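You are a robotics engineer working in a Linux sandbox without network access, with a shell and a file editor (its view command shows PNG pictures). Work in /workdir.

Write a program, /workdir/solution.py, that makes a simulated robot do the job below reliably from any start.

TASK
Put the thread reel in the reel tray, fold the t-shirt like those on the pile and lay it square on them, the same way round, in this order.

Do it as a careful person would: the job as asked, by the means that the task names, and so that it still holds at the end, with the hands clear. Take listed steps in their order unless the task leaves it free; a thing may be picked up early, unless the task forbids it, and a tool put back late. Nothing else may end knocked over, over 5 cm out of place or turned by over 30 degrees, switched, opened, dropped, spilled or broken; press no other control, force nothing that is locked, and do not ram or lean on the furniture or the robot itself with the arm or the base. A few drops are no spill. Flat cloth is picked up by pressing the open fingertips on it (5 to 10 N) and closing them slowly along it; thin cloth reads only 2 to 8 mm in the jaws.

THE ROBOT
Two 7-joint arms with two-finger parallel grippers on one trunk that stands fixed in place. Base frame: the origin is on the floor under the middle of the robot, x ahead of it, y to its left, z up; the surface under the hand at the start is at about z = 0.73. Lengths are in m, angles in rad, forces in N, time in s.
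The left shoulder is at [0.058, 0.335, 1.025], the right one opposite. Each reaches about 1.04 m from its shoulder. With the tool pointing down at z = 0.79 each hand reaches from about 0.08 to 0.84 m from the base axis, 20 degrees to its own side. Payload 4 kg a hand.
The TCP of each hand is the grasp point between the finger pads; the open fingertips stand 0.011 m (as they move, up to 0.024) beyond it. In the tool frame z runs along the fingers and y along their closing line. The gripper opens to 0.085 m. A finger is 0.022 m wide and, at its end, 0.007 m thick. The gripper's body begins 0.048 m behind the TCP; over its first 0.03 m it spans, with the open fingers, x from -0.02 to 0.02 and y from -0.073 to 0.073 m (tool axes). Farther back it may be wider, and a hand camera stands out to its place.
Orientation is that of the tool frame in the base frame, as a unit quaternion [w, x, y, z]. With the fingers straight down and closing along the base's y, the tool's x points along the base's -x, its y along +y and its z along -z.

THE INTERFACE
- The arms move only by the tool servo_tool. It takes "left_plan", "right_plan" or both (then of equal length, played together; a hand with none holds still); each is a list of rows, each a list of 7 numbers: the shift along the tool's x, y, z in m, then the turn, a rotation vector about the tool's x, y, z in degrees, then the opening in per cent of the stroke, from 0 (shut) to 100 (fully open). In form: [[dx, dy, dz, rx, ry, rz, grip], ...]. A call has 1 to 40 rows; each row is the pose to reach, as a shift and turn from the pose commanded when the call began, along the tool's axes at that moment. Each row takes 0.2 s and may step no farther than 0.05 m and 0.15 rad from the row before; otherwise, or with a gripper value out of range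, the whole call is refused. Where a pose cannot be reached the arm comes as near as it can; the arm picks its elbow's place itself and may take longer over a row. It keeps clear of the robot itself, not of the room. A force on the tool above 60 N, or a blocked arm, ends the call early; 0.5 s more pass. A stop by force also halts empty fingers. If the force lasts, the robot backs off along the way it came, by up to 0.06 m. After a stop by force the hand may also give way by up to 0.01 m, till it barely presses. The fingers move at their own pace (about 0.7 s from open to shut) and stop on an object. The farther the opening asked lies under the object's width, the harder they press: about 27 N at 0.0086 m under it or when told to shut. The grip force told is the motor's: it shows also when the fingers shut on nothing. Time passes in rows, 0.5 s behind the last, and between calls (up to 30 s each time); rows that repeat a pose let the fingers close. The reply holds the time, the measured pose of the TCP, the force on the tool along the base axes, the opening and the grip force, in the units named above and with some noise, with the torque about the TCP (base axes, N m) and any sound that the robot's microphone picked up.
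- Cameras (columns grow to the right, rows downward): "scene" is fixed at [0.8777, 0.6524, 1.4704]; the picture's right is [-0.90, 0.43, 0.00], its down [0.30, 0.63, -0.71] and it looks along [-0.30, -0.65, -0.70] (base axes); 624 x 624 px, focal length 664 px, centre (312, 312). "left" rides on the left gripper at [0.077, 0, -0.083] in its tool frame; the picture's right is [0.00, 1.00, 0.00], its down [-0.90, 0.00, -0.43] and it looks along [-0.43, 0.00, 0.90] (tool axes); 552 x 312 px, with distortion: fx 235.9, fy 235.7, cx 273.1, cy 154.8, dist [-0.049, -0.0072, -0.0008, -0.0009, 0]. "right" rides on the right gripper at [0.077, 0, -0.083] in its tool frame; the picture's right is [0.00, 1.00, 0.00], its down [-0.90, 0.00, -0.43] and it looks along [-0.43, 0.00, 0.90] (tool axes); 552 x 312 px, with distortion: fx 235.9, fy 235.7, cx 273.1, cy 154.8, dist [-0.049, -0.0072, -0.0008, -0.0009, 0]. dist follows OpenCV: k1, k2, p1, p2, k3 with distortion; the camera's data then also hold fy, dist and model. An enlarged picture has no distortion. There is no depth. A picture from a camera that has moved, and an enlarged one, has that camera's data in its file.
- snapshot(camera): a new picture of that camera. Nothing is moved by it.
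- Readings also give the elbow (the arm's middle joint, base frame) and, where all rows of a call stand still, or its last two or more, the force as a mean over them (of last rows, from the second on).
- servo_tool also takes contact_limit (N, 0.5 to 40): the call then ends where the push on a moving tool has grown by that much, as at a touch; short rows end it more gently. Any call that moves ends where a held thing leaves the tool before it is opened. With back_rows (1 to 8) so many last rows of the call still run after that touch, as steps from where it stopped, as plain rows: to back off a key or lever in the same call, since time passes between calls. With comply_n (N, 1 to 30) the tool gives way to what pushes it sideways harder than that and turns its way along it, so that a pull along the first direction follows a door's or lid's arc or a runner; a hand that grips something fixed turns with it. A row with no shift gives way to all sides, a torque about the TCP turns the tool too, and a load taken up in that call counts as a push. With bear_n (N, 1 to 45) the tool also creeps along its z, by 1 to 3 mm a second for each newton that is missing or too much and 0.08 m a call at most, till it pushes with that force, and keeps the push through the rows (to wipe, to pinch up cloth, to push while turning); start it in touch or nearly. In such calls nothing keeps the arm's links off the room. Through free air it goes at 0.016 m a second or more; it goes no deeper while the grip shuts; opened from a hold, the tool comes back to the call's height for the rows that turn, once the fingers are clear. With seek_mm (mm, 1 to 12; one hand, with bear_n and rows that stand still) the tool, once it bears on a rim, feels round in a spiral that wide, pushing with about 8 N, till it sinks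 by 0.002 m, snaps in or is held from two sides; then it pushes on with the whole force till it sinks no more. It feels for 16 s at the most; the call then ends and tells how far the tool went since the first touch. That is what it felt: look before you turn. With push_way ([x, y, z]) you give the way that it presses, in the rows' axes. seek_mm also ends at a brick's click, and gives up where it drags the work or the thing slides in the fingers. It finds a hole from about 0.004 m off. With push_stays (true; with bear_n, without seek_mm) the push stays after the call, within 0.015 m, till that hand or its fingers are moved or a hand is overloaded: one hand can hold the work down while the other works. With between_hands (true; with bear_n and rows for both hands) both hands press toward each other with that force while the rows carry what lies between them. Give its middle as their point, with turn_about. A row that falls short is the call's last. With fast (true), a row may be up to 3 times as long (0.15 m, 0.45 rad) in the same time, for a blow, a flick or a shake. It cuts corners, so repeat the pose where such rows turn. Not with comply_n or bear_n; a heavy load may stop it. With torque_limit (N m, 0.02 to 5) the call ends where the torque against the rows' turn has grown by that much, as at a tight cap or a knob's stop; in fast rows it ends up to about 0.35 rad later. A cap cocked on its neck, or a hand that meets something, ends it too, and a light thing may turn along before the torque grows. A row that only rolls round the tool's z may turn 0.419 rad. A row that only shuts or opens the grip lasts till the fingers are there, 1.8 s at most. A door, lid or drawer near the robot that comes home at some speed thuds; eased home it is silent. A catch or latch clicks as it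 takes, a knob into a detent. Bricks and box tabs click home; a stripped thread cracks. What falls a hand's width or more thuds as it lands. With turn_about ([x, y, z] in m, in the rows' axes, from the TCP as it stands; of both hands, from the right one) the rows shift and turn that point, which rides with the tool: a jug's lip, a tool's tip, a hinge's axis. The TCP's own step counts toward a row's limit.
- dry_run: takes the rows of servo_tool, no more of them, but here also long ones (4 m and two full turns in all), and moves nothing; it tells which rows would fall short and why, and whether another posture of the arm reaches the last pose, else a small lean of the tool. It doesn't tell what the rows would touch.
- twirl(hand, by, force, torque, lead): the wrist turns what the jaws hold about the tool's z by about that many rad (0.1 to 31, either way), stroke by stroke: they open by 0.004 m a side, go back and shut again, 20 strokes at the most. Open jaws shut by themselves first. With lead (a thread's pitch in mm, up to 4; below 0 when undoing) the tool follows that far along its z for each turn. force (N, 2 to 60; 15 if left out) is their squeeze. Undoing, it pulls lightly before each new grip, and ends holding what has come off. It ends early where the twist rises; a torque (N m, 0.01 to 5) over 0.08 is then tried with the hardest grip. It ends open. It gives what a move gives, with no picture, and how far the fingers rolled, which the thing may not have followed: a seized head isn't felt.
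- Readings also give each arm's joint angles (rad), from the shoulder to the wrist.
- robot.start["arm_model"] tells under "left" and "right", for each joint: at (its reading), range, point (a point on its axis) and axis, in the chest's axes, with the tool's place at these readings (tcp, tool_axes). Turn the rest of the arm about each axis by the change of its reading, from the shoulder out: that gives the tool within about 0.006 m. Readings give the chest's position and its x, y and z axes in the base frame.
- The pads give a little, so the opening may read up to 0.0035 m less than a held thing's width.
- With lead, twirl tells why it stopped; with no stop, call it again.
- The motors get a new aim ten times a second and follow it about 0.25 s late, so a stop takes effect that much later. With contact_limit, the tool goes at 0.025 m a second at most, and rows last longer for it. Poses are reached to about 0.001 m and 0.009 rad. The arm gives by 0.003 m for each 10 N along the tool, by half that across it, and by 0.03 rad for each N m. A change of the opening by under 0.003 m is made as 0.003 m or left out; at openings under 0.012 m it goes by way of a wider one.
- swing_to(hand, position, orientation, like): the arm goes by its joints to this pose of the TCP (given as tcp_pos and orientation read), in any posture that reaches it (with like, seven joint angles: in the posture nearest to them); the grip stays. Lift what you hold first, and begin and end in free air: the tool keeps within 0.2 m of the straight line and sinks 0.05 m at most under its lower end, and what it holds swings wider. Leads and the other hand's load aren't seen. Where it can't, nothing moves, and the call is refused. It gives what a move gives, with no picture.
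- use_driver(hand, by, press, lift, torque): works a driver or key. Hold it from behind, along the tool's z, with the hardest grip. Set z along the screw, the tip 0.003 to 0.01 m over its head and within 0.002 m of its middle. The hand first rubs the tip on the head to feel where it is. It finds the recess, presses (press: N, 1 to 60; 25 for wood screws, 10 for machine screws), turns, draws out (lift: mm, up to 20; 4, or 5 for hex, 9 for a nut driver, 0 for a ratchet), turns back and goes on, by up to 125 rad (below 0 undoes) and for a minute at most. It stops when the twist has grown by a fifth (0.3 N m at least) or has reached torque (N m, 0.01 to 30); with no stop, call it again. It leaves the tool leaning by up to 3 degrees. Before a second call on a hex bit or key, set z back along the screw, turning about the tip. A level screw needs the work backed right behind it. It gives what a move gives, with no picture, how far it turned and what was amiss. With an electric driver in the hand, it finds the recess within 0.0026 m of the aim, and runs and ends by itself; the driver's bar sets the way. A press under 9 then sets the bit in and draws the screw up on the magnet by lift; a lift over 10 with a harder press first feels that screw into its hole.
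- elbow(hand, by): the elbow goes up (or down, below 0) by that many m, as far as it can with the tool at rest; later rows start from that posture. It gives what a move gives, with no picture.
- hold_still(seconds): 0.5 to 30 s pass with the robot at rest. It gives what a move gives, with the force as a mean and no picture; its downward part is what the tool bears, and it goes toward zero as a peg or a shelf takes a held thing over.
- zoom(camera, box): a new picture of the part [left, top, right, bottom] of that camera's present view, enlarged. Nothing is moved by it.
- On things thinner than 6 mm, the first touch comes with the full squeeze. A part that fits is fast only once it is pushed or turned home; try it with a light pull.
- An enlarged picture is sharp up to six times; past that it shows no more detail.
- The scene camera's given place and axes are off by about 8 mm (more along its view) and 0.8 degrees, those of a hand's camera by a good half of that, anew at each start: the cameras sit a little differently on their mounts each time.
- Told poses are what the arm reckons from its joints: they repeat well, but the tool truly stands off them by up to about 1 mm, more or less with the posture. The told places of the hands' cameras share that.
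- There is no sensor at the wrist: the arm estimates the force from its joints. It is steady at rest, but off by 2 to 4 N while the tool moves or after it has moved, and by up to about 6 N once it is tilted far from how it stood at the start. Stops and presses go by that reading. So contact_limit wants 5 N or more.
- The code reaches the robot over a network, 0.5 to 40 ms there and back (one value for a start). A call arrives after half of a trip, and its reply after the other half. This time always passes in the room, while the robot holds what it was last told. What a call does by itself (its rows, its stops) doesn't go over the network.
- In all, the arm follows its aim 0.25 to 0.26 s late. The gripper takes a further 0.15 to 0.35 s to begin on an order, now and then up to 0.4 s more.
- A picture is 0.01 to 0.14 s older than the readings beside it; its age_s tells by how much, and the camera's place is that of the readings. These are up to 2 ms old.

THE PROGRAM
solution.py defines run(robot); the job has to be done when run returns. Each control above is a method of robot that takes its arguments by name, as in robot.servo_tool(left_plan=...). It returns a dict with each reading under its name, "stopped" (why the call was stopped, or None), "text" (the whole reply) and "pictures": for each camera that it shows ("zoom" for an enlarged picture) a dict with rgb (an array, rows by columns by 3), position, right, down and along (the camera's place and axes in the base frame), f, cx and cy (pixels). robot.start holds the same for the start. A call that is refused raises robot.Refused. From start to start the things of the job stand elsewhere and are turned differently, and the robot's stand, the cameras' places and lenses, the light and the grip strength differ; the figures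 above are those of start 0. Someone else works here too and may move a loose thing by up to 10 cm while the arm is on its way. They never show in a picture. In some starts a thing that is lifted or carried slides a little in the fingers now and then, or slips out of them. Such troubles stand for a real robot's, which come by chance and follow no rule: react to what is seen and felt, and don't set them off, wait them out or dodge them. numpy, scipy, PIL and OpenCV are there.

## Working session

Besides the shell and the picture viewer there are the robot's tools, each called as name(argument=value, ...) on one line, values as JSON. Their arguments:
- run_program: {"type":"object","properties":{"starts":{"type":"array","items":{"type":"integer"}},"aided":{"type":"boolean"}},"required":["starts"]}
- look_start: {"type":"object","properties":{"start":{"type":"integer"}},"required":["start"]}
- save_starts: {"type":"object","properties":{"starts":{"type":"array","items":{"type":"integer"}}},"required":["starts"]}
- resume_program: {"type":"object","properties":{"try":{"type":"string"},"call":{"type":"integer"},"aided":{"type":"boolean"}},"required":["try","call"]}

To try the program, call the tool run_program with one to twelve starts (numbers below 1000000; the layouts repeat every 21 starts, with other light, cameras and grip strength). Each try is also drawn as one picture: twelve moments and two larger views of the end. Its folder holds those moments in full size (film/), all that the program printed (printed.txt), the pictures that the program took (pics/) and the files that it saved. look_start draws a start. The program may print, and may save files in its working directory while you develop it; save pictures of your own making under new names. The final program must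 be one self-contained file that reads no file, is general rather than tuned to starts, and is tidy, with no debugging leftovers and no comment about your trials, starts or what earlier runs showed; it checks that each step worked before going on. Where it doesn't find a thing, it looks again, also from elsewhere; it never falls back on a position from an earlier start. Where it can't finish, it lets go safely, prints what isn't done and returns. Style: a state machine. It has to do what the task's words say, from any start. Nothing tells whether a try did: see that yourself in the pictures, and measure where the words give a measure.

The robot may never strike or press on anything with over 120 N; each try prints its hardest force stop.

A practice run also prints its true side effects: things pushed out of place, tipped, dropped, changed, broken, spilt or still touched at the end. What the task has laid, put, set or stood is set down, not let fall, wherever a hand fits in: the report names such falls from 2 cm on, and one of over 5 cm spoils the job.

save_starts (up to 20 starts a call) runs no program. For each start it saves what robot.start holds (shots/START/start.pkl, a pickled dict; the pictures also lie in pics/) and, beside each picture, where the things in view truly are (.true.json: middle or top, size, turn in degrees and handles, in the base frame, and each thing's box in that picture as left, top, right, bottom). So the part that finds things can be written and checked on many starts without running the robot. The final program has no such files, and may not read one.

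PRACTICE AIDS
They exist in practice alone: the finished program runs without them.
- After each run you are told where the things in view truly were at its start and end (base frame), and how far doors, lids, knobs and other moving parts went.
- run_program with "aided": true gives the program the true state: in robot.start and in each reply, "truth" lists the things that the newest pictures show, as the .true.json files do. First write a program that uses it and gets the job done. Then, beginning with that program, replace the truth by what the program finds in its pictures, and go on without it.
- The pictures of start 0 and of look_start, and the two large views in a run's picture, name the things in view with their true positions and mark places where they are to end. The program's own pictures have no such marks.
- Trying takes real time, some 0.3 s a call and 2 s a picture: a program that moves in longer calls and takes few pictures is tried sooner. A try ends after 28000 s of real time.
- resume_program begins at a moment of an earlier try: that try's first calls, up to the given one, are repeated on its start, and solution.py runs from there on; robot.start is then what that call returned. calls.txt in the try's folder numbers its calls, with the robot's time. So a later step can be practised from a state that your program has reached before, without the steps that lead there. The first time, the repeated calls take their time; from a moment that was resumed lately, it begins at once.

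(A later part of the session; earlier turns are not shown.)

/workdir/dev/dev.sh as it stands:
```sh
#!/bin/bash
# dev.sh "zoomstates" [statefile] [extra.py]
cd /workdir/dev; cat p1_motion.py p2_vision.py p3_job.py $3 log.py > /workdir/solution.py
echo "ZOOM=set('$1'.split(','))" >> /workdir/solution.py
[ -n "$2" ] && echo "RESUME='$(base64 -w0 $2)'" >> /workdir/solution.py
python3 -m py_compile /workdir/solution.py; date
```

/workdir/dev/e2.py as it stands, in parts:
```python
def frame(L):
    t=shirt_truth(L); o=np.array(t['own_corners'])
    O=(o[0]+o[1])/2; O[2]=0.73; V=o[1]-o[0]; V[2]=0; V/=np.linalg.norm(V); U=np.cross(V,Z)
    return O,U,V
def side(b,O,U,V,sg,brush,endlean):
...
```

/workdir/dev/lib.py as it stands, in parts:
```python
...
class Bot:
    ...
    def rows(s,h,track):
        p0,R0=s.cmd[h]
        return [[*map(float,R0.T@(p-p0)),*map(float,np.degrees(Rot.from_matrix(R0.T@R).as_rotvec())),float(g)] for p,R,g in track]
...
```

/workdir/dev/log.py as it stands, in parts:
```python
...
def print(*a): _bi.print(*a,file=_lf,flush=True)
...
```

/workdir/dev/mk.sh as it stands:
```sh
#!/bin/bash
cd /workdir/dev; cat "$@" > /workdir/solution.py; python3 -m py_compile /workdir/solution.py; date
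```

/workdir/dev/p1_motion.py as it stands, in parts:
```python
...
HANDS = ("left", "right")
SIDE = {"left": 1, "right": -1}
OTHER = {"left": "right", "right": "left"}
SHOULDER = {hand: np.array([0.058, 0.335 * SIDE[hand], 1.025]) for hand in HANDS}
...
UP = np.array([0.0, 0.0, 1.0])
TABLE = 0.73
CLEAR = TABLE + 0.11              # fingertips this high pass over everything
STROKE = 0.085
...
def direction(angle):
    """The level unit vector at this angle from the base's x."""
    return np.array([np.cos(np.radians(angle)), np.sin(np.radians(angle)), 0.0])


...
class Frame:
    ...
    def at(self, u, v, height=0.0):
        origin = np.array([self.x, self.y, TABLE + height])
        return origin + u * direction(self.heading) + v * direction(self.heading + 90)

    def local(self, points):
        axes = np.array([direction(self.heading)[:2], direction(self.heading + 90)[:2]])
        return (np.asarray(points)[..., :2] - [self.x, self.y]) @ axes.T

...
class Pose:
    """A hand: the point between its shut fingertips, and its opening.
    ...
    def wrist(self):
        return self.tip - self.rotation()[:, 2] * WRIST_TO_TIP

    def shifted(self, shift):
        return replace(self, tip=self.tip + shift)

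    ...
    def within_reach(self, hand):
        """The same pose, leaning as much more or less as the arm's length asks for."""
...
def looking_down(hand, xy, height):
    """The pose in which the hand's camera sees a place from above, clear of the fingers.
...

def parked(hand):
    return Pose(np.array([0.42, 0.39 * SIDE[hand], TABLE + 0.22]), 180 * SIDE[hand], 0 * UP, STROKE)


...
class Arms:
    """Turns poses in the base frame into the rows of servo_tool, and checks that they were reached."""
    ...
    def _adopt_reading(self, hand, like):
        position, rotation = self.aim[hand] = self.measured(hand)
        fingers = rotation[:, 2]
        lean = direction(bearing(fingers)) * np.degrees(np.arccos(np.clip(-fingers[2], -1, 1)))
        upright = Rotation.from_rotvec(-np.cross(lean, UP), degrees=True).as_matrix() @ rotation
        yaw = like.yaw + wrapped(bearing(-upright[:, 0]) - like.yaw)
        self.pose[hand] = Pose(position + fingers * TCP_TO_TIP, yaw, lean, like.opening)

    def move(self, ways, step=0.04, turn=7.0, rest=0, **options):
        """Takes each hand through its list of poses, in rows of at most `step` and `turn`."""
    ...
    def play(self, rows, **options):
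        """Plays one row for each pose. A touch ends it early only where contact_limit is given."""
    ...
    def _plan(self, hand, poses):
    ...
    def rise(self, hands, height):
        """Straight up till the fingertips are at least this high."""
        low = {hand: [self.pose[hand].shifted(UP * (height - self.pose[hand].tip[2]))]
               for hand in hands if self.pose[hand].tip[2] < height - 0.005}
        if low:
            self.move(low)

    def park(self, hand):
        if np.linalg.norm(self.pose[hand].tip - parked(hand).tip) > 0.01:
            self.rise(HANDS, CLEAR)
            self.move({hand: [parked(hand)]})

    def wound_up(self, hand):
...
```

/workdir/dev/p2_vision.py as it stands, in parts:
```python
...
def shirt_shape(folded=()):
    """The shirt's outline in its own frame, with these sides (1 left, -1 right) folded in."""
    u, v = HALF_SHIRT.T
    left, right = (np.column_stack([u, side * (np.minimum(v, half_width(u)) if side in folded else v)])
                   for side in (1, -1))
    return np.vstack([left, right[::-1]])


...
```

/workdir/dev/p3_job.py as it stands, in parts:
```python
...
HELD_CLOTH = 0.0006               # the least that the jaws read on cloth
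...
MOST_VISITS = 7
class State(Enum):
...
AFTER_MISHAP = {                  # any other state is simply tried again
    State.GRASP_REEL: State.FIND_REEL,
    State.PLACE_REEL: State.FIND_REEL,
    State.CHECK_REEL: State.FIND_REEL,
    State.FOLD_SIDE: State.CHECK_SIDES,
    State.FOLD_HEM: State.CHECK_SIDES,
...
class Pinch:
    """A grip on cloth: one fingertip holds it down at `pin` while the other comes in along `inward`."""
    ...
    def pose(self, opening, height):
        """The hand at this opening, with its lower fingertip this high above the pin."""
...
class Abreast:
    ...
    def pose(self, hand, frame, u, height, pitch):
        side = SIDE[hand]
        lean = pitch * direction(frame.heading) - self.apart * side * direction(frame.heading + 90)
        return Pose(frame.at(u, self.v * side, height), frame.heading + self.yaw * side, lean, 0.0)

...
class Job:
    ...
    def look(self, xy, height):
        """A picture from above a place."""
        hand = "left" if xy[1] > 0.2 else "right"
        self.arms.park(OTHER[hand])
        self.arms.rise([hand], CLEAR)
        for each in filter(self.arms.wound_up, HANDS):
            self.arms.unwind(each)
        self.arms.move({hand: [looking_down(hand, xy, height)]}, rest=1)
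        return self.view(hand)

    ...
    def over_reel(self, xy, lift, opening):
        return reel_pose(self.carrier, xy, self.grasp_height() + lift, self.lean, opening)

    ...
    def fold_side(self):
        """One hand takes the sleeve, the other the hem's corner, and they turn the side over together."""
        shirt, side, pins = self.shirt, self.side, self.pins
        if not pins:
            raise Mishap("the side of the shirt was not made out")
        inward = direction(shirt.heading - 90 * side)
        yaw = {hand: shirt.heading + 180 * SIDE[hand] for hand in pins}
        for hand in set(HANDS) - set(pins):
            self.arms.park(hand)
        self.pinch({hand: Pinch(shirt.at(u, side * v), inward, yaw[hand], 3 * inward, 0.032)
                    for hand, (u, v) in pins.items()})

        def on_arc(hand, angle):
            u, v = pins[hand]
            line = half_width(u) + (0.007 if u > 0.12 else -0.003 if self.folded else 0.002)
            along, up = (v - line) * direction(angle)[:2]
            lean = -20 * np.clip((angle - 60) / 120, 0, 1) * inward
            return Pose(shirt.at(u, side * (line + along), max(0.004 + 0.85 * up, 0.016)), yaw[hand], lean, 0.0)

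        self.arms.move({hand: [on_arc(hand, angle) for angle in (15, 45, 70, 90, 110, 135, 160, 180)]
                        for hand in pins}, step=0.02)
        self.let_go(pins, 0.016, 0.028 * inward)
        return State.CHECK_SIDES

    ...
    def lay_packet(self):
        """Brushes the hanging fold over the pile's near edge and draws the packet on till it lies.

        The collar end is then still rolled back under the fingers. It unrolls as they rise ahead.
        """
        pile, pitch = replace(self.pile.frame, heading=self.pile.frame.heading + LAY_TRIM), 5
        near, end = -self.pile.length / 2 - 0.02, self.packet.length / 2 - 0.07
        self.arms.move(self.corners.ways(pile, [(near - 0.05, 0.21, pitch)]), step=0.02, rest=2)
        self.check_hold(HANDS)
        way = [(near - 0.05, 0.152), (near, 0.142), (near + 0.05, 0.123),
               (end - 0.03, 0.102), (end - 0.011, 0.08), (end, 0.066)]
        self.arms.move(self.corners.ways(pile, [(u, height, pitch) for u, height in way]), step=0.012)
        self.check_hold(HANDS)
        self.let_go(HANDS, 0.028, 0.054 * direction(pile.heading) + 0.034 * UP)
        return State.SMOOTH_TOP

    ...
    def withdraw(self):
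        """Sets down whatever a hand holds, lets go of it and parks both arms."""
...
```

View /workdir/pics/s.jpg

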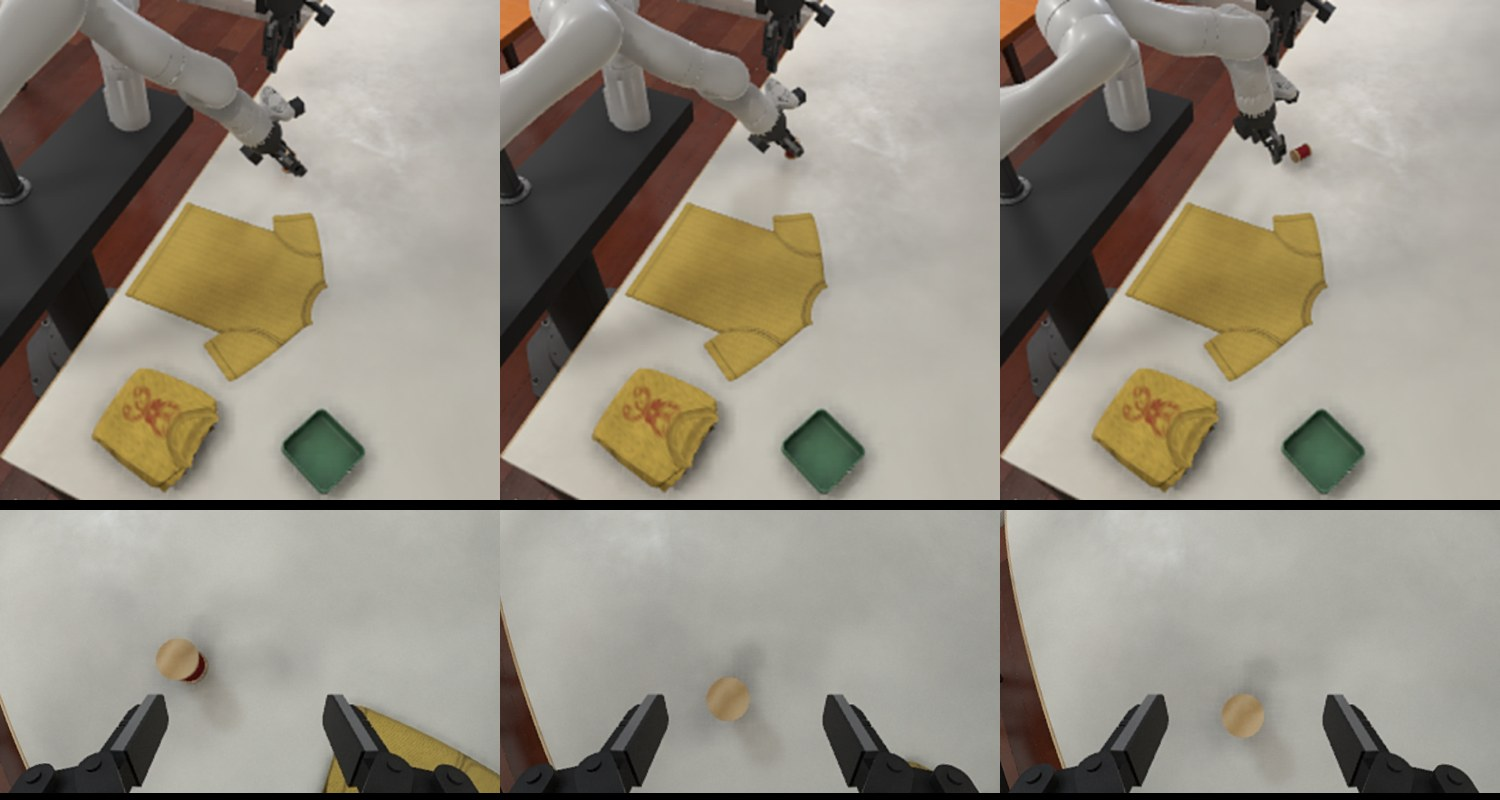

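View /workdir/runs/032_start47/film.png

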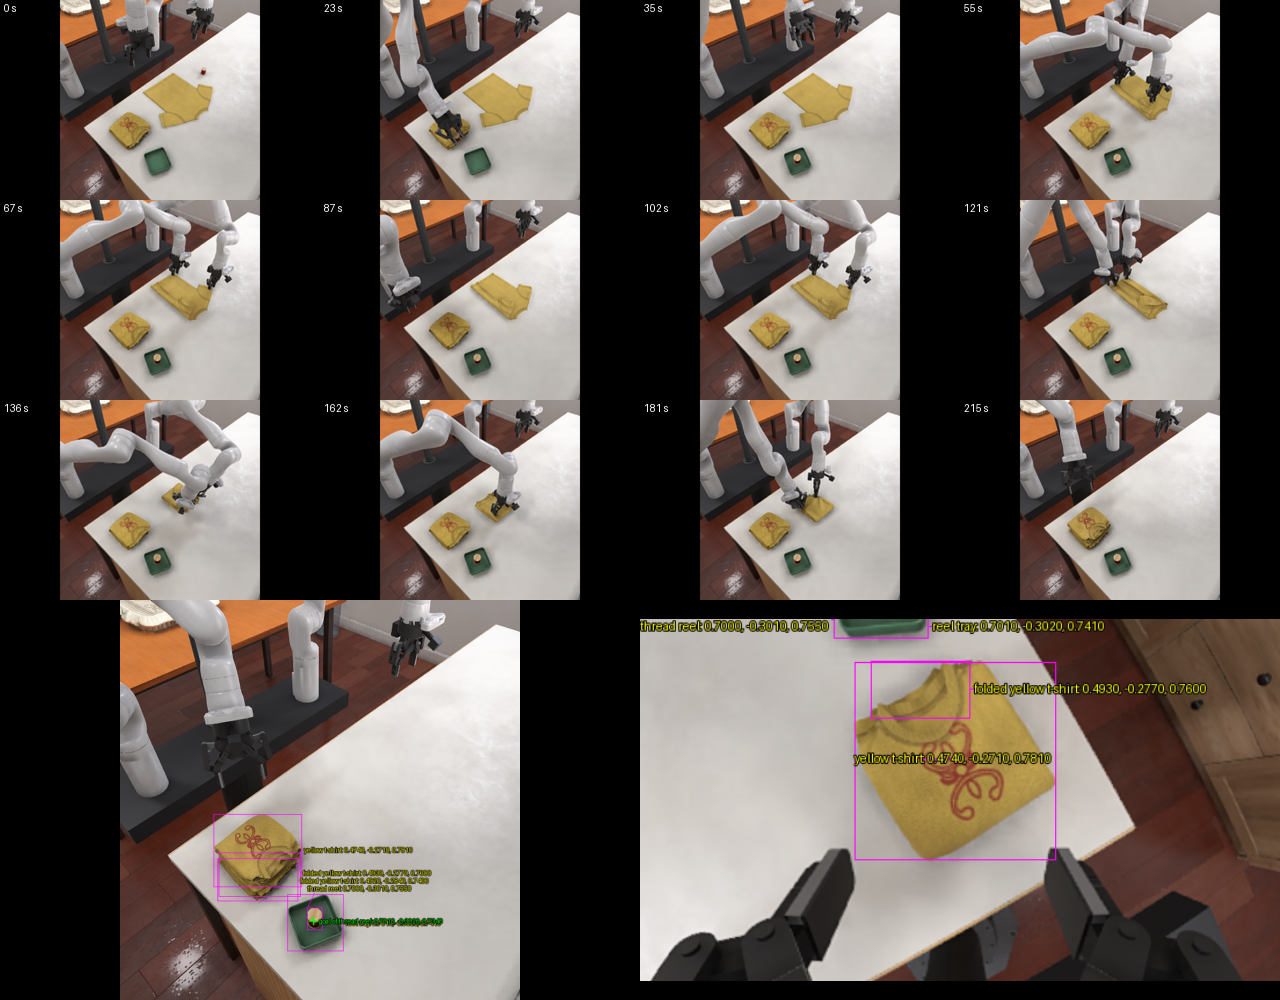

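```bash
cd /workdir/dev && cat > x6.py <<'E'


def run(robot):
    arms=Arms(robot); L=robot.start
    print(L['text'])
    for h in HANDS:
        arms._adopt_reading(h,replace(arms.pose[h],yaw=-3.8+180*SIDE[h],opening=0.032)); arms.unsure.add(h)
        p=arms.pose[h]; print(h,p,p.within_reach(h),np.linalg.norm(p.wrist()-SHOULDER[h]))
    inward=direction(-3.8-90); rows={}
    for hand in HANDS:
        grip=Pinch(arms.pose[hand].tip,inward,-3.8+180*SIDE[hand],3*inward,0.032)
        start = grip.pose(grip.opening, 0).tip
        openings = [*np.linspace(grip.opening, 0, 9)[1:], 0, 0]
        rows[hand] = [replace(arms.pose[hand].shifted(grip.pose(max(opening, HELD_CLOTH + 0.003), 0).tip - start),opening=opening) for opening in openings]
    keep=dict(arms.aim)
    for h in HANDS: print(np.round(arms._plan(h,rows[h]),4))
    arms.aim=keep
    try: arms.play(rows,bear_n=7.5)
    except Mishap as m: print(m)
    print(arms.reading['text'])
E
./mk.sh p1_motion.py p2_vision.py p3_job.py x6.py; grep -h -A4 "== fold_side" /workdir/runs/030_start5/log.txt | cut -c1-230
```

```text
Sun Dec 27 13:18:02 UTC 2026
== fold_side after call 19
[20] t=40 n14  | l [ 0.357 -0.048  0.737] e1/0 F1 o31.8 q0.8,0.8,-0.2,1.7,0.3,0.7,-1.1 E1.31 | r [ 0.592 -0.143  0.738] e1/0 F2 o31.8 q0.0,1.0,-0.5,1.4,0.5,0.9,-0.8 E1.26
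[21] t=42 n7 bear_n  | l [ 0.357 -0.048  0.73 ] e7/0 F7 o31.8 q0.8,0.8,-0.2,1.7,0.3,0.7,-1.1 E1.31 | r [ 0.592 -0.143  0.73 ] e7/0 F9 o31.8 q0.0,1.0,-0.5,1.4,0.5,0.9,-0.8 E1.26
[22] t=50 n10 bear_n  | l [ 0.358 -0.035  0.732] e1/0 F6 o2.4 q0.8,0.8,-0.2,1.7,0.3,0.7,-1.1 E1.32 | r [ 0.594 -0.129  0.732] e1/0 F7 o2.1 q0.1,1.0,-0.5,1.4,0.5,0.9,-0.8 E1.26
[23] t=54 n20  | l [0.363 0.056 0.743] e3/0 F2 o2.4 q0.1,0.7,-0.5,2.2,0.3,0.2,-0.7 E1.33 | r [0.606 0.092 0.742] e4/0 F1 o2.1 q0.7,1.3,-0.4,0.6,0.6,1.4,-1.0 E1.15
--
== fold_side after call 29
[30] t=67 n9  | l [0.621 0.273 0.739] e2/1 F0 o31.8 q-0.2,1.0,-0.6,1.4,0.6,0.9,-0.4 E1.25 | r [0.374 0.214 0.737] e1/0 F2 o31.5 q0.9,1.1,-0.5,1.0,0.5,1.2,-1.4 E1.21
[31] t=69 n7 bear_n  | l [0.622 0.272 0.73 ] e7/0 F7 o31.8 q-0.2,1.0,-0.6,1.4,0.6,0.9,-0.4 E1.25 | r [0.374 0.214 0.731] e7/0 F7 o31.8 q0.9,1.1,-0.5,1.0,0.5,1.2,-1.4 E1.20
[32] t=76 n10 bear_n  | l [0.622 0.259 0.732] e1/0 F8 o2.1 q-0.2,1.0,-0.6,1.4,0.6,0.9,-0.4 E1.25 | r [0.373 0.2   0.732] e1/0 F8 o2.1 q0.9,1.1,-0.5,1.1,0.5,1.1,-1.4 E1.22
[33] t=81 n20  | l [0.6   0.038 0.741] e5/1 F-0 o2.1 q0.5,1.2,-0.4,0.9,0.6,1.4,-0.8 E1.18 | r [0.365 0.099 0.742] e4/0 F0 o2.1 q0.5,0.8,-0.5,1.9,0.5,0.2,-1.4 E1.31
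```

resume_program(try="032_start47", call=31, aided=true)

```text
start 47: the program ran to its end; ended at 74 s after 1 calls; force stops 0; side effects: child tee is still touched; picture: runs/033_start47/film.png
truly, at the start (base frame, m): thread reel middle [0.508, 0.352, 0.751], turned -139.0 degrees; reel tray top [0.701, -0.302, 0.734], turned -115.0 degrees; yellow t-shirt middle [0.531, 0.071, 0.732], its own corners (two of the hem, then the upper outer ends) [[0.34, -0.052, 0.732], [0.358, 0.217, 0.735], [0.632, 0.274, 0.733], [0.604, -0.144, 0.733]], the middle of its top edge [0.691, 0.06, 0.732], 100% lying open; folded yellow t-shirt middle [0.492, -0.277, 0.76], turned -85.0 degrees; folded yellow t-shirt middle [0.492, -0.284, 0.74], turned -88.0 degrees
truly, at the end (base frame, m): thread reel middle [0.7, -0.301, 0.755], turned 167.0 degrees; reel tray top [0.701, -0.302, 0.734], turned -115.0 degrees; yellow t-shirt middle [0.53, 0.094, 0.734], its own corners (two of the hem, then the upper outer ends) [[0.354, 0.067, 0.751], [0.356, 0.203, 0.733], [0.632, 0.256, 0.731], [0.617, 0.092, 0.742]], the middle of its top edge [0.687, 0.058, 0.732], 80% lying open
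01]
 [ 2.00000e-04  9.90000e-03 -5.00000e-04 -0.00000e+00  0.00000e+00
   0.00000e+00  1.41176e+01]
 [ 3.00000e-04  1.19000e-02 -4.00000e-04 -0.00000e+00  0.00000e+00
   0.00000e+00  9.41180e+00]
 [ 3.00000e-04  1.39000e-02 -3.00000e-04 -0.00000e+00  0.00000e+00
   0.00000e+00  4.70590e+00]
 [ 3.00000e-04  1.41000e-02 -3.00000e-04 -0.00000e+00  0.00000e+00
   0.00000e+00  0.00000e+00]
 [ 3.00000e-04  1.41000e-02 -3.00000e-04 -0.00000e+00  0.00000e+00
   0.00000e+00  0.00000e+00]
 [ 3.00000e-04  1.41000e-02 -3.00000e-04 -0.00000e+00  0.00000e+00
   0.00000e+00  0.00000e+00]]
[[ 0.00000e+00  2.00000e-03 -2.00000e-04  0.00000e+00  0.00000e+00
   0.00000e+00  3.29412e+01]
 [ 1.00000e-04  4.00000e-03 -3.00000e-04  0.00000e+00  0.00000e+00
   0.00000e+00  2.82353e+01]
 [ 1.00000e-04  6.00000e-03 -4.00000e-04  0.00000e+00  0.00000e+00
   0.00000e+00  2.35294e+01]
 [ 1.00000e-04  8.00000e-03 -5.00000e-04  0.00000e+00  0.00000e+00
   0.00000e+00  1.88235e+01]
 [ 2.00000e-04  9.90000e-03 -5.00000e-04  0.00000e+00  0.00000e+00
   0.00000e+00  1.41176e+01]
 [ 2.00000e-04  1.19000e-02 -4.00000e-04  0.00000e+00  0.00000e+00
   0.00000e+00  9.41180e+00]
 [ 2.00000e-04  1.39000e-02 -3.00000e-04  0.00000e+00  0.00000e+00
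   0.00000e+00  4.70590e+00]
 [ 2.00000e-04  1.41000e-02 -2.00000e-04  0.00000e+00  0.00000e+00
   0.00000e+00  0.00000e+00]
 [ 2.00000e-04  1.41000e-02 -2.00000e-04  0.00000e+00  0.00000e+00
   0.00000e+00  0.00000e+00]
 [ 2.00000e-04  1.41000e-02 -2.00000e-04  0.00000e+00  0.00000e+00
   0.00000e+00  0.00000e+00]]
clock: 74.1
left_tcp_pos: [0.622, 0.2581, 0.7563]
left_orientation: [0.024, 0.999, -0.043, 0.001]
left_contact_force: [-0.2, 1.1, 6.7]
left_mean force: [-0.17, 1.04, 6.84]
left_moment: [-0.13, 0.13, 0.12]
left_opening: 0.0029
left_gripper_force: 4.5
left_joint angles: [-0.246, 1.044, -0.675, 1.382, 0.665, 0.941, -0.482]
left_elbow: [0.409, 0.4242, 1.2398]
right_tcp_pos: [0.3742, 0.2028, 0.7554]
right_orientation: [0.027, 0.999, -0.044, -0.002]
right_contact_force: [0.5, 1.1, 7.1]
right_mean force: [0.42, 1.08, 7.09]
right_moment: [-0.11, 0.37, 0.1]
right_opening: 0.0016
right_gripper_force: 25.3
right_joint angles: [0.86, 1.11, -0.447, 1.054, 0.466, 1.119, -1.395]
right_elbow: [0.3101, -0.0491, 1.2139]
left joints allow a turn about the tool's z of: [3.84, -3.491]
right joints allow a turn about the tool's z of: [2.269, -4.712]
chest position: [-0.0003, -0.0, 1.0247]
chest axes: [[1.0, 0.0, 0.0002], [0.0, 1.0, 0.0001], [-0.0002, -0.0001, 1.0]]
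```

```bash
cd /workdir/runs && head -32 033_start47/printed.txt | cut -c1-400; echo; grep -h "n10 bear_n" 0{21,28,30}_*/log.txt | grep -o "F-\?[0-9]*" | sort | uniq -c | sort -k1nr | tr '\n' ' '; echo; grep -h "n7 bear_n" 0{21,28,30}_*/log.txt | grep -o "F-\?[0-9]*" | sort | uniq -c | sort -k1nr | tr '\n' ' '; grep -l "passed its limit" */log.txt */printed.txt
```

```text
clock: 66.8
left_tcp_pos: [0.6226, 0.272, 0.7547]
left_orientation: [0.025, 0.999, -0.044, 0.001]
left_contact_force: [-0.4, 0.6, 6.8]
left_mean force: [-0.42, 0.3, 4.59]
left_moment: [-0.06, 0.15, -0.01]
left_opening: 0.032
left_gripper_force: 0.9
left_joint angles: [-0.274, 1.047, -0.682, 1.382, 0.672, 0.942, -0.459]
left_elbow: [0.4069, 0.435, 1.2381]
right_tcp_pos: [0.375, 0.2158, 0.7539]
right_orientation: [0.026, 0.999, -0.042, -0.004]
right_contact_force: [-0.4, -1.6, 7.3]
right_mean force: [0.04, -1.62, 4.26]
right_moment: [0.16, -0.13, 0.19]
right_opening: 0.032
right_gripper_force: 0.3
right_joint angles: [0.876, 1.141, -0.452, 0.988, 0.468, 1.154, -1.384]
right_elbow: [0.3081, -0.041, 1.2031]
left joints allow a turn about the tool's z of: [3.84, -3.665]
right joints allow a turn about the tool's z of: [2.269, -4.712]
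chest position: [-0.0003, -0.0, 1.0247]
chest axes: [[1.0, 0.0, 0.0003], [0.0, 1.0, 0.0001], [-0.0003, -0.0001, 1.0]]
left Pose(tip=array([0.62259515, 0.27079976, 0.73073003]), yaw=np.float64(174.95618410391916), lean=array([-0.01157206, -2.86654875,  0.        ]), opening=0.032) Pose(tip=array([0.62259515, 0.27079976, 0.73073003]), yaw=np.float64(174.95618410391916), lean=array([-0.01157206, -2.86654875,  0.        ]), opening=0.032) 0.5680186931809489
right Pose(tip=array([0.37475589, 0.21456188, 0.7299332 ]), yaw=np.float64(-184.81482768868028), lean=array([-0.5830444 , -2.95716271,  0.        ]), opening=0.032) Pose(tip=array([0.37475589, 0.21456188, 0.7299332 ]), yaw=np.float64(-184.81482768868028), lean=array([-0.5830444 , -2.95716271,  0.        ]), opening=0.032) 0.6520979122504665
[[ 0.00000e+00  2.00000e-03 -2.00000e-04 -0.00000e+00  0.00000e+00
   0.00000e+00  3.29412e+01]
 [ 1.00000e-04  4.00000e-03 -4.00000e-04 -0.00000e+00  0.00000e+00
   0.00000e+00  2.82353e+01]
 [ 1.00000e-04  6.00000e-03 -4.00000e-04 -0.00000e+00  0.00000e+00
   0.00000e+00  2.35294e+01]
 [ 2.00000e-04  8.00000e-03 -5.00000e-04 -0.00000e+00  0.00000e+00

    129 F7      80 F8      11 F6       4 F9 
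     86 F8      60 F7      18 F6      14 F2      13 F9      10 F3       8 F4       6 F1       5 F5       2 F10       1 F0       1 F11 032_start47/printed.txt
```

```bash
cd /workdir/dev && python3 - <<'E'
s=open('p1_motion.py').read()
s=s.replace('''def parked(hand):
    return Pose(np.array([0.42, 0.39 * SIDE[hand], TABLE + 0.22]), 180 * SIDE[hand], 0 * UP, STROKE)
''','''def parked(hand, wide=False):
    """Where an idle hand waits. Parked wide, it lets the other hand reach across to its own side."""
    x, y = (0.3, 0.64) if wide else (0.42, 0.39)
    return Pose(np.array([x, y * SIDE[hand], TABLE + 0.22]), 180 * SIDE[hand], 0 * UP, STROKE)
''')
s=s.replace('''    def park(self, hand):
        if np.linalg.norm(self.pose[hand].tip - parked(hand).tip) > 0.01:
            self.rise(HANDS, CLEAR)
            self.move({hand: [parked(hand)]})
''','''    def park(self, hand, wide=False):
        pose = parked(hand, wide)
        if np.linalg.norm(self.pose[hand].tip - pose.tip) > 0.01:
            self.rise(HANDS, CLEAR)
            self.move({hand: [pose]})
''')
open('p1_motion.py','w').write(s)
s=open('p3_job.py').read()
s=s.replace('''            arms.park(OTHER[hand])
            arms.move({hand: [self.over_reel(aimed''','''            arms.park(OTHER[hand], wide=SIDE[OTHER[hand]] * aimed[1] > 0.1)
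            arms.move({hand: [self.over_reel(aimed''')
s=s.replace('self.packet.length / 2 - 0.07\n','self.packet.length / 2 - 0.067\n')
open('p3_job.py','w').write(s)
E
cat > x7.py <<'E'


_run=Job.run
class _End(Exception): pass
def _stress(j,state=State.SURVEY):
    def until(state,stop):
        j.visits.clear()
        while state not in stop and state is not State.DONE:
            j.visits[state]+=1
            if j.visits[state]>MOST_VISITS: print('Not done: too many'); raise _End
            try: state=getattr(j,state.name.lower())()
            except Mishap as m:
                j.withdraw(); state=AFTER_MISHAP.get(state,state)
        return state
    rng=np.random.default_rng(int(j.robot.start['pictures']['scene']['f']*1000+j.robot.start['left_tcp_pos'][0]*1e4))
    until(State.SURVEY,(State.GRASP_REEL,State.FIND_REEL))
    tray=j.tray; sight=Job.sight_tray
    try:
      for k in range(3):
        while True:
            t=np.array([rng.uniform(min(j.shirt.x,j.pile.frame.x-0.07),(0.52,0.86,0.65)[k]),rng.uniform(0.15,0.56)])
            if cv2.pointPolygonTest((shirt_shape()*1000).astype(np.float32),tuple(j.shirt.local(t)*1000),True)<-22: break
        print('##### setup',t); j.tray=t; Job.sight_tray=lambda s:None
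        until(State.GRASP_REEL,(State.CHECK_REEL,))
        j.arms.move({h:[j.arms.pose[h].shifted(0.05*UP)] for h in HANDS})
        j.arms.park(j.carrier); 
        j.arms.move({h:[looking_down(h,(0.643,0.21*SIDE[h]),0.42)] for h in HANDS})
        j.tray=tray; Job.sight_tray=sight
        j.reel=t+rng.uniform(0.03,0.1)*direction(rng.uniform(-150,30))[:2]
        print('##### trial',t,'believed',j.reel)
        until(State.GRASP_REEL,(State.CHECK_SIDES,))
        print('##### ok',j.reel-j.tray)
    except _End: pass
Job.run=_stress
E
./dev.sh "" "" x7.py
```

```text
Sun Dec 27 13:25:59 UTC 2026
```

run_program(starts=[50,47,53,56,61,63,70,60], aided=true)

```text
start 50: the program ran to its end; ended at 218 s after 103 calls; force stops 0; side effects: none; picture: runs/034_start50/film.png
truly, at the start (base frame, m): thread reel middle [0.497, 0.278, 0.751], turned -117.0 degrees; reel tray top [0.768, -0.257, 0.734], turned -114.0 degrees; yellow t-shirt middle [0.5, 0.008, 0.732], its own corners (two of the hem, then the upper outer ends) [[0.318, -0.128, 0.732], [0.317, 0.141, 0.735], [0.586, 0.218, 0.733], [0.589, -0.201, 0.733]], the middle of its top edge [0.66, 0.009, 0.732], 100% lying open; folded yellow t-shirt middle [0.51, -0.329, 0.76], turned -94.0 degrees; folded yellow t-shirt middle [0.506, -0.341, 0.74], turned -97.0 degrees; reel tray middle [0.768, -0.257, 0.741], turned -114.0 degrees
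truly, at the end (base frame, m): thread reel middle [0.768, -0.256, 0.755], turned -158.0 degrees; reel tray top [0.768, -0.257, 0.734], turned -114.0 degrees; yellow t-shirt middle [0.5, 0.008, 0.732], its own corners (two of the hem, then the upper outer ends) [[0.318, -0.128, 0.732], [0.317, 0.141, 0.735], [0.586, 0.218, 0.733], [0.589, -0.201, 0.733]], the middle of its top edge [0.66, 0.009, 0.732], 100% lying open; reel tray middle [0.768, -0.257, 0.741], turned -114.0 degrees; folded yellow t-shirt middle [0.51, -0.329, 0.76], turned -94.0 degrees; folded yellow t-shirt middle [0.506, -0.341, 0.74], turned -97.0 degrees

start 47: the program ran to its end; ended at 239 s after 121 calls; force stops 0; side effects: none; picture: runs/034_start47/film.png
truly, at the start (base frame, m): thread reel middle [0.508, 0.352, 0.751], turned -139.0 degrees; reel tray top [0.701, -0.302, 0.734], turned -115.0 degrees; yellow t-shirt middle [0.531, 0.071, 0.732], its own corners (two of the hem, then the upper outer ends) [[0.34, -0.052, 0.732], [0.358, 0.217, 0.735], [0.632, 0.274, 0.733], [0.604, -0.144, 0.733]], the middle of its top edge [0.691, 0.06, 0.732], 100% lying open; folded yellow t-shirt middle [0.492, -0.277, 0.76], turned -85.0 degrees; folded yellow t-shirt middle [0.492, -0.284, 0.74], turned -88.0 degrees
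truly, at the end (base frame, m): thread reel middle [0.7, -0.301, 0.755], turned 172.0 degrees; reel tray top [0.701, -0.302, 0.734], turned -115.0 degrees; yellow t-shirt middle [0.531, 0.071, 0.732], its own corners (two of the hem, then the upper outer ends) [[0.34, -0.052, 0.732], [0.358, 0.217, 0.735], [0.632, 0.274, 0.733], [0.604, -0.144, 0.733]], the middle of its top edge [0.691, 0.06, 0.732], 100% lying open; folded yellow t-shirt middle [0.492, -0.277, 0.76], turned -85.0 degrees; reel tray middle [0.701, -0.302, 0.741], turned -115.0 degrees; folded yellow t-shirt middle [0.492, -0.284, 0.74], turned -88.0 degrees

start 53: the program ran to its end; ended at 205 s after 105 calls; force stops 0; side effects: none; picture: runs/034_start53/film.png
truly, at the start (base frame, m): thread reel middle [0.414, 0.301, 0.751], turned 176.0 degrees; reel tray top [0.698, -0.237, 0.734], turned -126.0 degrees; yellow t-shirt middle [0.521, 0.054, 0.732], its own corners (two of the hem, then the upper outer ends) [[0.339, -0.082, 0.732], [0.338, 0.187, 0.735], [0.607, 0.263, 0.733], [0.609, -0.155, 0.733]], the middle of its top edge [0.681, 0.055, 0.732], 100% lying open; folded yellow t-shirt middle [0.486, -0.294, 0.76], turned -92.0 degrees; folded yellow t-shirt middle [0.482, -0.305, 0.74], turned -95.0 degrees; reel tray middle [0.698, -0.237, 0.741], turned -126.0 degrees
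truly, at the end (base frame, m): thread reel middle [0.712, -0.228, 0.755], turned 123.0 degrees; reel tray top [0.712, -0.23, 0.734], turned -125.0 degrees; yellow t-shirt middle [0.521, 0.054, 0.732], its own corners (two of the hem, then the upper outer ends) [[0.339, -0.082, 0.732], [0.338, 0.187, 0.735], [0.607, 0.263, 0.733], [0.609, -0.155, 0.733]], the middle of its top edge [0.681, 0.055, 0.732], 100% lying open; reel tray middle [0.712, -0.23, 0.741], turned -125.0 degrees; folded yellow t-shirt middle [0.486, -0.294, 0.76], turned -92.0 degrees; folded yellow t-shirt middle [0.482, -0.305, 0.74], turned -95.0 degrees

start 56: the program ran to its end; ended at 211 s after 103 calls; force stops 0; side effects: none; picture: runs/034_start56/film.png
truly, at the start (base frame, m): thread reel middle [0.576, 0.181, 0.751], turned -9.0 degrees; reel tray top [0.758, -0.311, 0.734], turned -85.0 degrees; yellow t-shirt middle [0.616, -0.01, 0.732], its own corners (two of the hem, then the upper outer ends) [[0.433, -0.145, 0.732], [0.434, 0.124, 0.735], [0.703, 0.199, 0.733], [0.703, -0.219, 0.733]], the middle of its top edge [0.776, -0.01, 0.732], 100% lying open; folded yellow t-shirt middle [0.558, -0.322, 0.76], turned -79.0 degrees; folded yellow t-shirt middle [0.558, -0.325, 0.74], turned -82.0 degrees; reel tray middle [0.758, -0.311, 0.741], turned -85.0 degrees
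truly, at the end (base frame, m): thread reel middle [0.758, -0.311, 0.755], turned -33.0 degrees; reel tray top [0.758, -0.311, 0.734], turned -85.0 degrees; yellow t-shirt middle [0.616, -0.01, 0.732], its own corners (two of the hem, then the upper outer ends) [[0.433, -0.145, 0.732], [0.434, 0.124, 0.735], [0.703, 0.199, 0.733], [0.703, -0.219, 0.733]], the middle of its top edge [0.776, -0.01, 0.732], 100% lying open; folded yellow t-shirt middle [0.558, -0.322, 0.76], turned -79.0 degrees; reel tray middle [0.758, -0.311, 0.741], turned -85.0 degrees; folded yellow t-shirt middle [0.558, -0.325, 0.74], turned -82.0 degrees

start 61: the program ran to its end; ended at 215 s after 101 calls; force stops 0; side effects: none; picture: runs/034_start61/film.png
truly, at the start (base frame, m): thread reel middle [0.543, 0.332, 0.751], turned 78.0 degrees; reel tray top [0.672, -0.291, 0.734], turned -55.0 degrees; yellow t-shirt middle [0.56, 0.075, 0.732], its own corners (two of the hem, then the upper outer ends) [[0.389, -0.074, 0.732], [0.367, 0.194, 0.735], [0.63, 0.291, 0.733], [0.664, -0.126, 0.733]], the middle of its top edge [0.72, 0.088, 0.732], 100% lying open; folded yellow t-shirt middle [0.439, -0.241, 0.76], turned -85.0 degrees; folded yellow t-shirt middle [0.439, -0.248, 0.74], turned -88.0 degrees; reel tray middle [0.672, -0.291, 0.741], turned -55.0 degrees
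truly, at the end (base frame, m): thread reel middle [0.671, -0.289, 0.755], turned 25.0 degrees; reel tray top [0.672, -0.291, 0.734], turned -55.0 degrees; yellow t-shirt middle [0.56, 0.075, 0.732], its own corners (two of the hem, then the upper outer ends) [[0.389, -0.074, 0.732], [0.367, 0.194, 0.735], [0.63, 0.291, 0.733], [0.664, -0.126, 0.733]], the middle of its top edge [0.72, 0.088, 0.732], 100% lying open; reel tray middle [0.672, -0.291, 0.741], turned -55.0 degrees; folded yellow t-shirt middle [0.439, -0.241, 0.76], turned -85.0 degrees; folded yellow t-shirt middle [0.439, -0.248, 0.74], turned -88.0 degrees

start 63: the program ran to its end; ended at 316 s after 150 calls; force stops 0; side effects: none; picture: runs/034_start63/film.png
truly, at the start (base frame, m): thread reel middle [0.749, 0.349, 0.751], turned -97.0 degrees; reel tray top [0.765, -0.275, 0.734], turned -65.0 degrees; yellow t-shirt middle [0.625, 0.059, 0.732], its own corners (two of the hem, then the upper outer ends) [[0.442, -0.075, 0.732], [0.443, 0.194, 0.735], [0.713, 0.268, 0.733], [0.712, -0.151, 0.733]], the middle of its top edge [0.785, 0.058, 0.732], 100% lying open; folded yellow t-shirt middle [0.525, -0.282, 0.76], turned -86.0 degrees; folded yellow t-shirt middle [0.525, -0.289, 0.74], turned -88.0 degrees; reel tray middle [0.765, -0.275, 0.741], turned -65.0 degrees
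truly, at the end (base frame, m): thread reel middle [0.763, -0.274, 0.755], turned -149.0 degrees; reel tray top [0.765, -0.275, 0.734], turned -65.0 degrees; yellow t-shirt middle [0.625, 0.059, 0.732], its own corners (two of the hem, then the upper outer ends) [[0.442, -0.075, 0.732], [0.443, 0.194, 0.735], [0.713, 0.268, 0.733], [0.712, -0.151, 0.733]], the middle of its top edge [0.785, 0.058, 0.732], 100% lying open; reel tray middle [0.765, -0.275, 0.741], turned -65.0 degrees; folded yellow t-shirt middle [0.525, -0.282, 0.76], turned -86.0 degrees; folded yellow t-shirt middle [0.525, -0.289, 0.74], turned -88.0 degrees

start 70: the program ran to its end; ended at 216 s after 96 calls; force stops 0; side effects: none; picture: runs/034_start70/film.png
truly, at the start (base frame, m): thread reel middle [0.655, 0.389, 0.751], turned 171.0 degrees; reel tray top [0.763, -0.219, 0.734], turned -106.0 degrees; yellow t-shirt middle [0.628, 0.162, 0.732], its own corners (two of the hem, then the upper outer ends) [[0.447, 0.025, 0.732], [0.444, 0.295, 0.735], [0.713, 0.372, 0.733], [0.718, -0.046, 0.733]], the middle of its top edge [0.788, 0.164, 0.732], 100% lying open; folded yellow t-shirt middle [0.568, -0.185, 0.76], turned -78.0 degrees; folded yellow t-shirt middle [0.568, -0.188, 0.74], turned -81.0 degrees; reel tray middle [0.763, -0.219, 0.741], turned -106.0 degrees
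truly, at the end (base frame, m): thread reel middle [0.763, -0.22, 0.755], turned 130.0 degrees; reel tray top [0.763, -0.219, 0.734], turned -106.0 degrees; yellow t-shirt middle [0.628, 0.162, 0.732], its own corners (two of the hem, then the upper outer ends) [[0.447, 0.025, 0.732], [0.444, 0.295, 0.735], [0.713, 0.372, 0.733], [0.718, -0.046, 0.733]], the middle of its top edge [0.788, 0.164, 0.732], 100% lying open; folded yellow t-shirt middle [0.568, -0.185, 0.76], turned -78.0 degrees; reel tray middle [0.763, -0.219, 0.741], turned -106.0 degrees; folded yellow t-shirt middle [0.568, -0.188, 0.74], turned -81.0 degrees

start 60: the program ran to its end; ended at 240 s after 125 calls; force stops 0; side effects: none; picture: runs/034_start60/film.png
truly, at the start (base frame, m): thread reel middle [0.514, 0.198, 0.751], turned -167.0 degrees; reel tray top [0.761, -0.265, 0.734], turned -76.0 degrees; yellow t-shirt middle [0.559, 0.017, 0.732], its own corners (two of the hem, then the upper outer ends) [[0.387, -0.13, 0.732], [0.367, 0.138, 0.735], [0.631, 0.232, 0.733], [0.661, -0.185, 0.733]], the middle of its top edge [0.719, 0.029, 0.732], 100% lying open; folded yellow t-shirt middle [0.544, -0.329, 0.76], turned -105.0 degrees; folded yellow t-shirt middle [0.539, -0.344, 0.74], turned -107.0 degrees; reel tray middle [0.761, -0.265, 0.741], turned -76.0 degrees
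truly, at the end (base frame, m): thread reel middle [0.76, -0.266, 0.755], turned 153.0 degrees; reel tray top [0.761, -0.265, 0.734], turned -76.0 degrees; yellow t-shirt middle [0.559, 0.017, 0.732], its own corners (two of the hem, then the upper outer ends) [[0.387, -0.13, 0.732], [0.367, 0.138, 0.735], [0.631, 0.232, 0.733], [0.661, -0.185, 0.733]], the middle of its top edge [0.719, 0.029, 0.732], 100% lying open; reel tray middle [0.761, -0.265, 0.741], turned -76.0 degrees; folded yellow t-shirt middle [0.544, -0.329, 0.76], turned -105.0 degrees; folded yellow t-shirt middle [0.539, -0.344, 0.74], turned -107.0 degrees
```

```bash
cd /workdir/runs; for r in 034*; do echo "#### $r swings $(grep -c swing_to $r/log.txt)"; grep "##### trial\|##### ok\|MISHAP\|Not done" $r/log.txt | cut -c1-150 | tr '\n' ' ' | sed 's/#####//g;s/  */ /g'; echo; grep -o " e[0-9]*/[0-9]*" $r/log.txt | sed 's/ e//;s/\/.*//' | sort -n | tail -4 | tr '\n' ' '; grep -n " e\([5-9]\|[0-9][0-9]\)/" $r/log.txt | grep -v contact_limit| cut -c1-170; done; grep "   reel" 034_start53/log.txt | cut -c1-120
```

```text
#### 034_start47 swings 1
 trial [0.38 0.331] believed [0.402 0.286] ok [-0.001 -0.001] trial [0.727 0.544] believed [0.751 0.477] ok [0.001 0.003] trial [0.506 0.349] believed [0.505 0.319] ok [-0.001 0.001] 
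6 9 10 12 #### 034_start50 swings 1
 trial [0.363 0.41 ] believed [0.396 0.38 ] ok [-0.002 -0. ] trial [0.465 0.23 ] believed [0.558 0.24 ] ok [-0.004 -0.001] trial [0.415 0.212] believed [0.384 0.16 ] ok [-0.001 0.001] 
6 10 11 13 117:[80] t=175 n21  | r [0.419 0.225 0.778] e5/0 F-1 o31.7 q1.0,0.8,0.0,1.8,0.0,-0.2,-0.0 E1.32
#### 034_start53 swings 0
 trial [0.366 0.278] believed [0.32 0.218] ok [-0.001 0. ] trial [0.855 0.289] believed [0.928 0.324] ok [-0.002 -0.001] trial [0.369 0.411] believed [0.448 0.375] ok [0. 0.001] 
9 9 9 10 55:[38] t=70 n3  | l [ 0.704 -0.254  0.751] e8/1 F5 o31.6 q0.6,1.2,-0.3,0.9,0.5,0.4,-0.3 E1.17
56:[39] t=72 n3  | l [ 0.706 -0.246  0.797] e9/1 F-1 o31.6 q0.6,1.2,-0.3,0.9,0.5,0.5,-0.3 E1.20
115:[79] t=153 n13  | l [0.301 0.638 0.954] e5/0 F-1 o82.8 q-1.4,0.3,-0.7,1.8,0.2,1.1,0.7 E1.42
#### 034_start56 swings 1
 trial [0.458 0.398] believed [0.449 0.316] ok [-0.002 -0.001] trial [0.572 0.367] believed [0.623 0.318] ok [-0.002 0. ] trial [0.497 0.245] believed [0.586 0.211] ok [-0.001 -0. ] 
6 12 12 13 #### 034_start60 swings 1
 trial [0.384 0.531] believed [0.405 0.504] ok [ 0. -0.] trial [0.693 0.546] believed [0.714 0.523] ok [-0.001 0. ] trial [0.527 0.276] believed [0.507 0.231] ok [ 0.001 -0. ] 
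6 10 10 12 #### 034_start61 swings 1
 trial [0.441 0.362] believed [0.474 0.346] ok [-0. -0.001] trial [0.436 0.268] believed [0.387 0.236] ok [ 0.001 -0.001] trial [0.514 0.542] believed [0.564 0.47 ] ok [-0.003 0.002] 
6 10 10 11 136:[95] t=202 n5  | l [ 0.683 -0.301  0.78 ] e5/1 F1 o31.5 q0.7,1.2,-0.4,0.8,0.6,0.5,-0.3 E1.16
#### 034_start63 swings 2
 trial [0.5 0.462] believed [0.53 0.396] ok [-0. 0.001] trial [0.595 0.335] believed [0.647 0.323] ok [-0. 0.] trial [0.48 0.546] believed [0.476 0.515] ok [-0.002 0.001] 
7 10 11 12 #### 034_start70 swings 1
 trial [0.472 0.511] believed [0.45 0.473] ok [ 0.003 -0. ] trial [0.715 0.503] believed [0.693 0.475] ok [ 0.001 -0.002] trial [0.626 0.384] believed [0.596 0.307] ok [ 0. -0.001] 
7 9 10 10 80:[57] t=117 n5  | l [ 0.778 -0.229  0.78 ] e7/1 F3 o31.2 q0.5,1.4,-0.9,0.6,1.1,0.7,-0.4 E1.10
   reel [0.414 0.299] True tray [0.366 0.278] left 10.612270748031195 None
   reel [0.366 0.28 ] True tray [ 0.699 -0.235] right 38.0 None
   reel [ 0.698 -0.235] True tray [ 0.699 -0.235] right 38.0 None
   reel [ 0.695 -0.239] True tray [0.855 0.289] left 38.0 None
   reel [0.928 0.324] True tray [ 0.699 -0.235] left 38.0 None
   reel [0.859 0.286] True tray [ 0.699 -0.235] left 38.0 None
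   reel [ 0.712 -0.229] True tray [ 0.714 -0.228] left 38.0 None
   reel [ 0.711 -0.229] True tray [0.369 0.411] right 38.0 None
   reel [0.448 0.375] True tray [ 0.699 -0.235] right 38.0 None
   reel [0.365 0.411] True tray [ 0.699 -0.235] right 38.0 None
   reel [ 0.713 -0.227] True tray [ 0.713 -0.228] right 38.0 None
```

```bash
cd /workdir/dev && python3 - <<'E'
s=open('p1_motion.py').read()
s=s.replace('''def parked(hand, wide=False):
    """Where an idle hand waits. Parked wide, it lets the other hand reach across to its own side."""
    x, y = (0.3, 0.64) if wide else (0.42, 0.39)
''','''def parked(hand, work_y=0.0):
    """Where an idle hand waits: further out if the other one is to work at a y on this hand's side."""
    x, y = (0.3, 0.64) if SIDE[hand] * work_y > 0.15 else (0.42, 0.39)
''')
s=s.replace('''    def park(self, hand, wide=False):
        pose = parked(hand, wide)
''','''    def park(self, hand, work_y=0.0):
        pose = parked(hand, work_y)
''')
open('p1_motion.py','w').write(s)
s=open('p3_job.py').read()
s=s.replace('arms.park(OTHER[hand], wide=SIDE[OTHER[hand]] * aimed[1] > 0.1)','arms.park(OTHER[hand], work_y=aimed[1])')
s=s.replace('''        for hand in set(HANDS) - set(pins):
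            self.arms.park(hand)
''','''        for hand, (u, v) in pins.items():
            if OTHER[hand] not in pins:
                self.arms.park(OTHER[hand], work_y=shirt.at(u, side * v)[1])
''')
open('p3_job.py','w').write(s)
E
./mk.sh p1_motion.py p2_vision.py p3_job.py; grep -n "park" /workdir/solution.py
```

```text
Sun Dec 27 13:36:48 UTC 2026
143:def parked(hand, work_y=0.0):
268:    def park(self, hand, work_y=0.0):
269:        pose = parked(hand, work_y)
282:        pose = parked(hand)
288:            self.park(hand)
682:        self.arms.park(OTHER[hand])
770:            arms.park(OTHER[hand], work_y=aimed[1])
901:                self.arms.park(OTHER[hand], work_y=shirt.at(u, side * v)[1])
1008:        self.arms.park("left")
1024:        """Sets down whatever a hand holds, lets go of it and parks both arms."""
```

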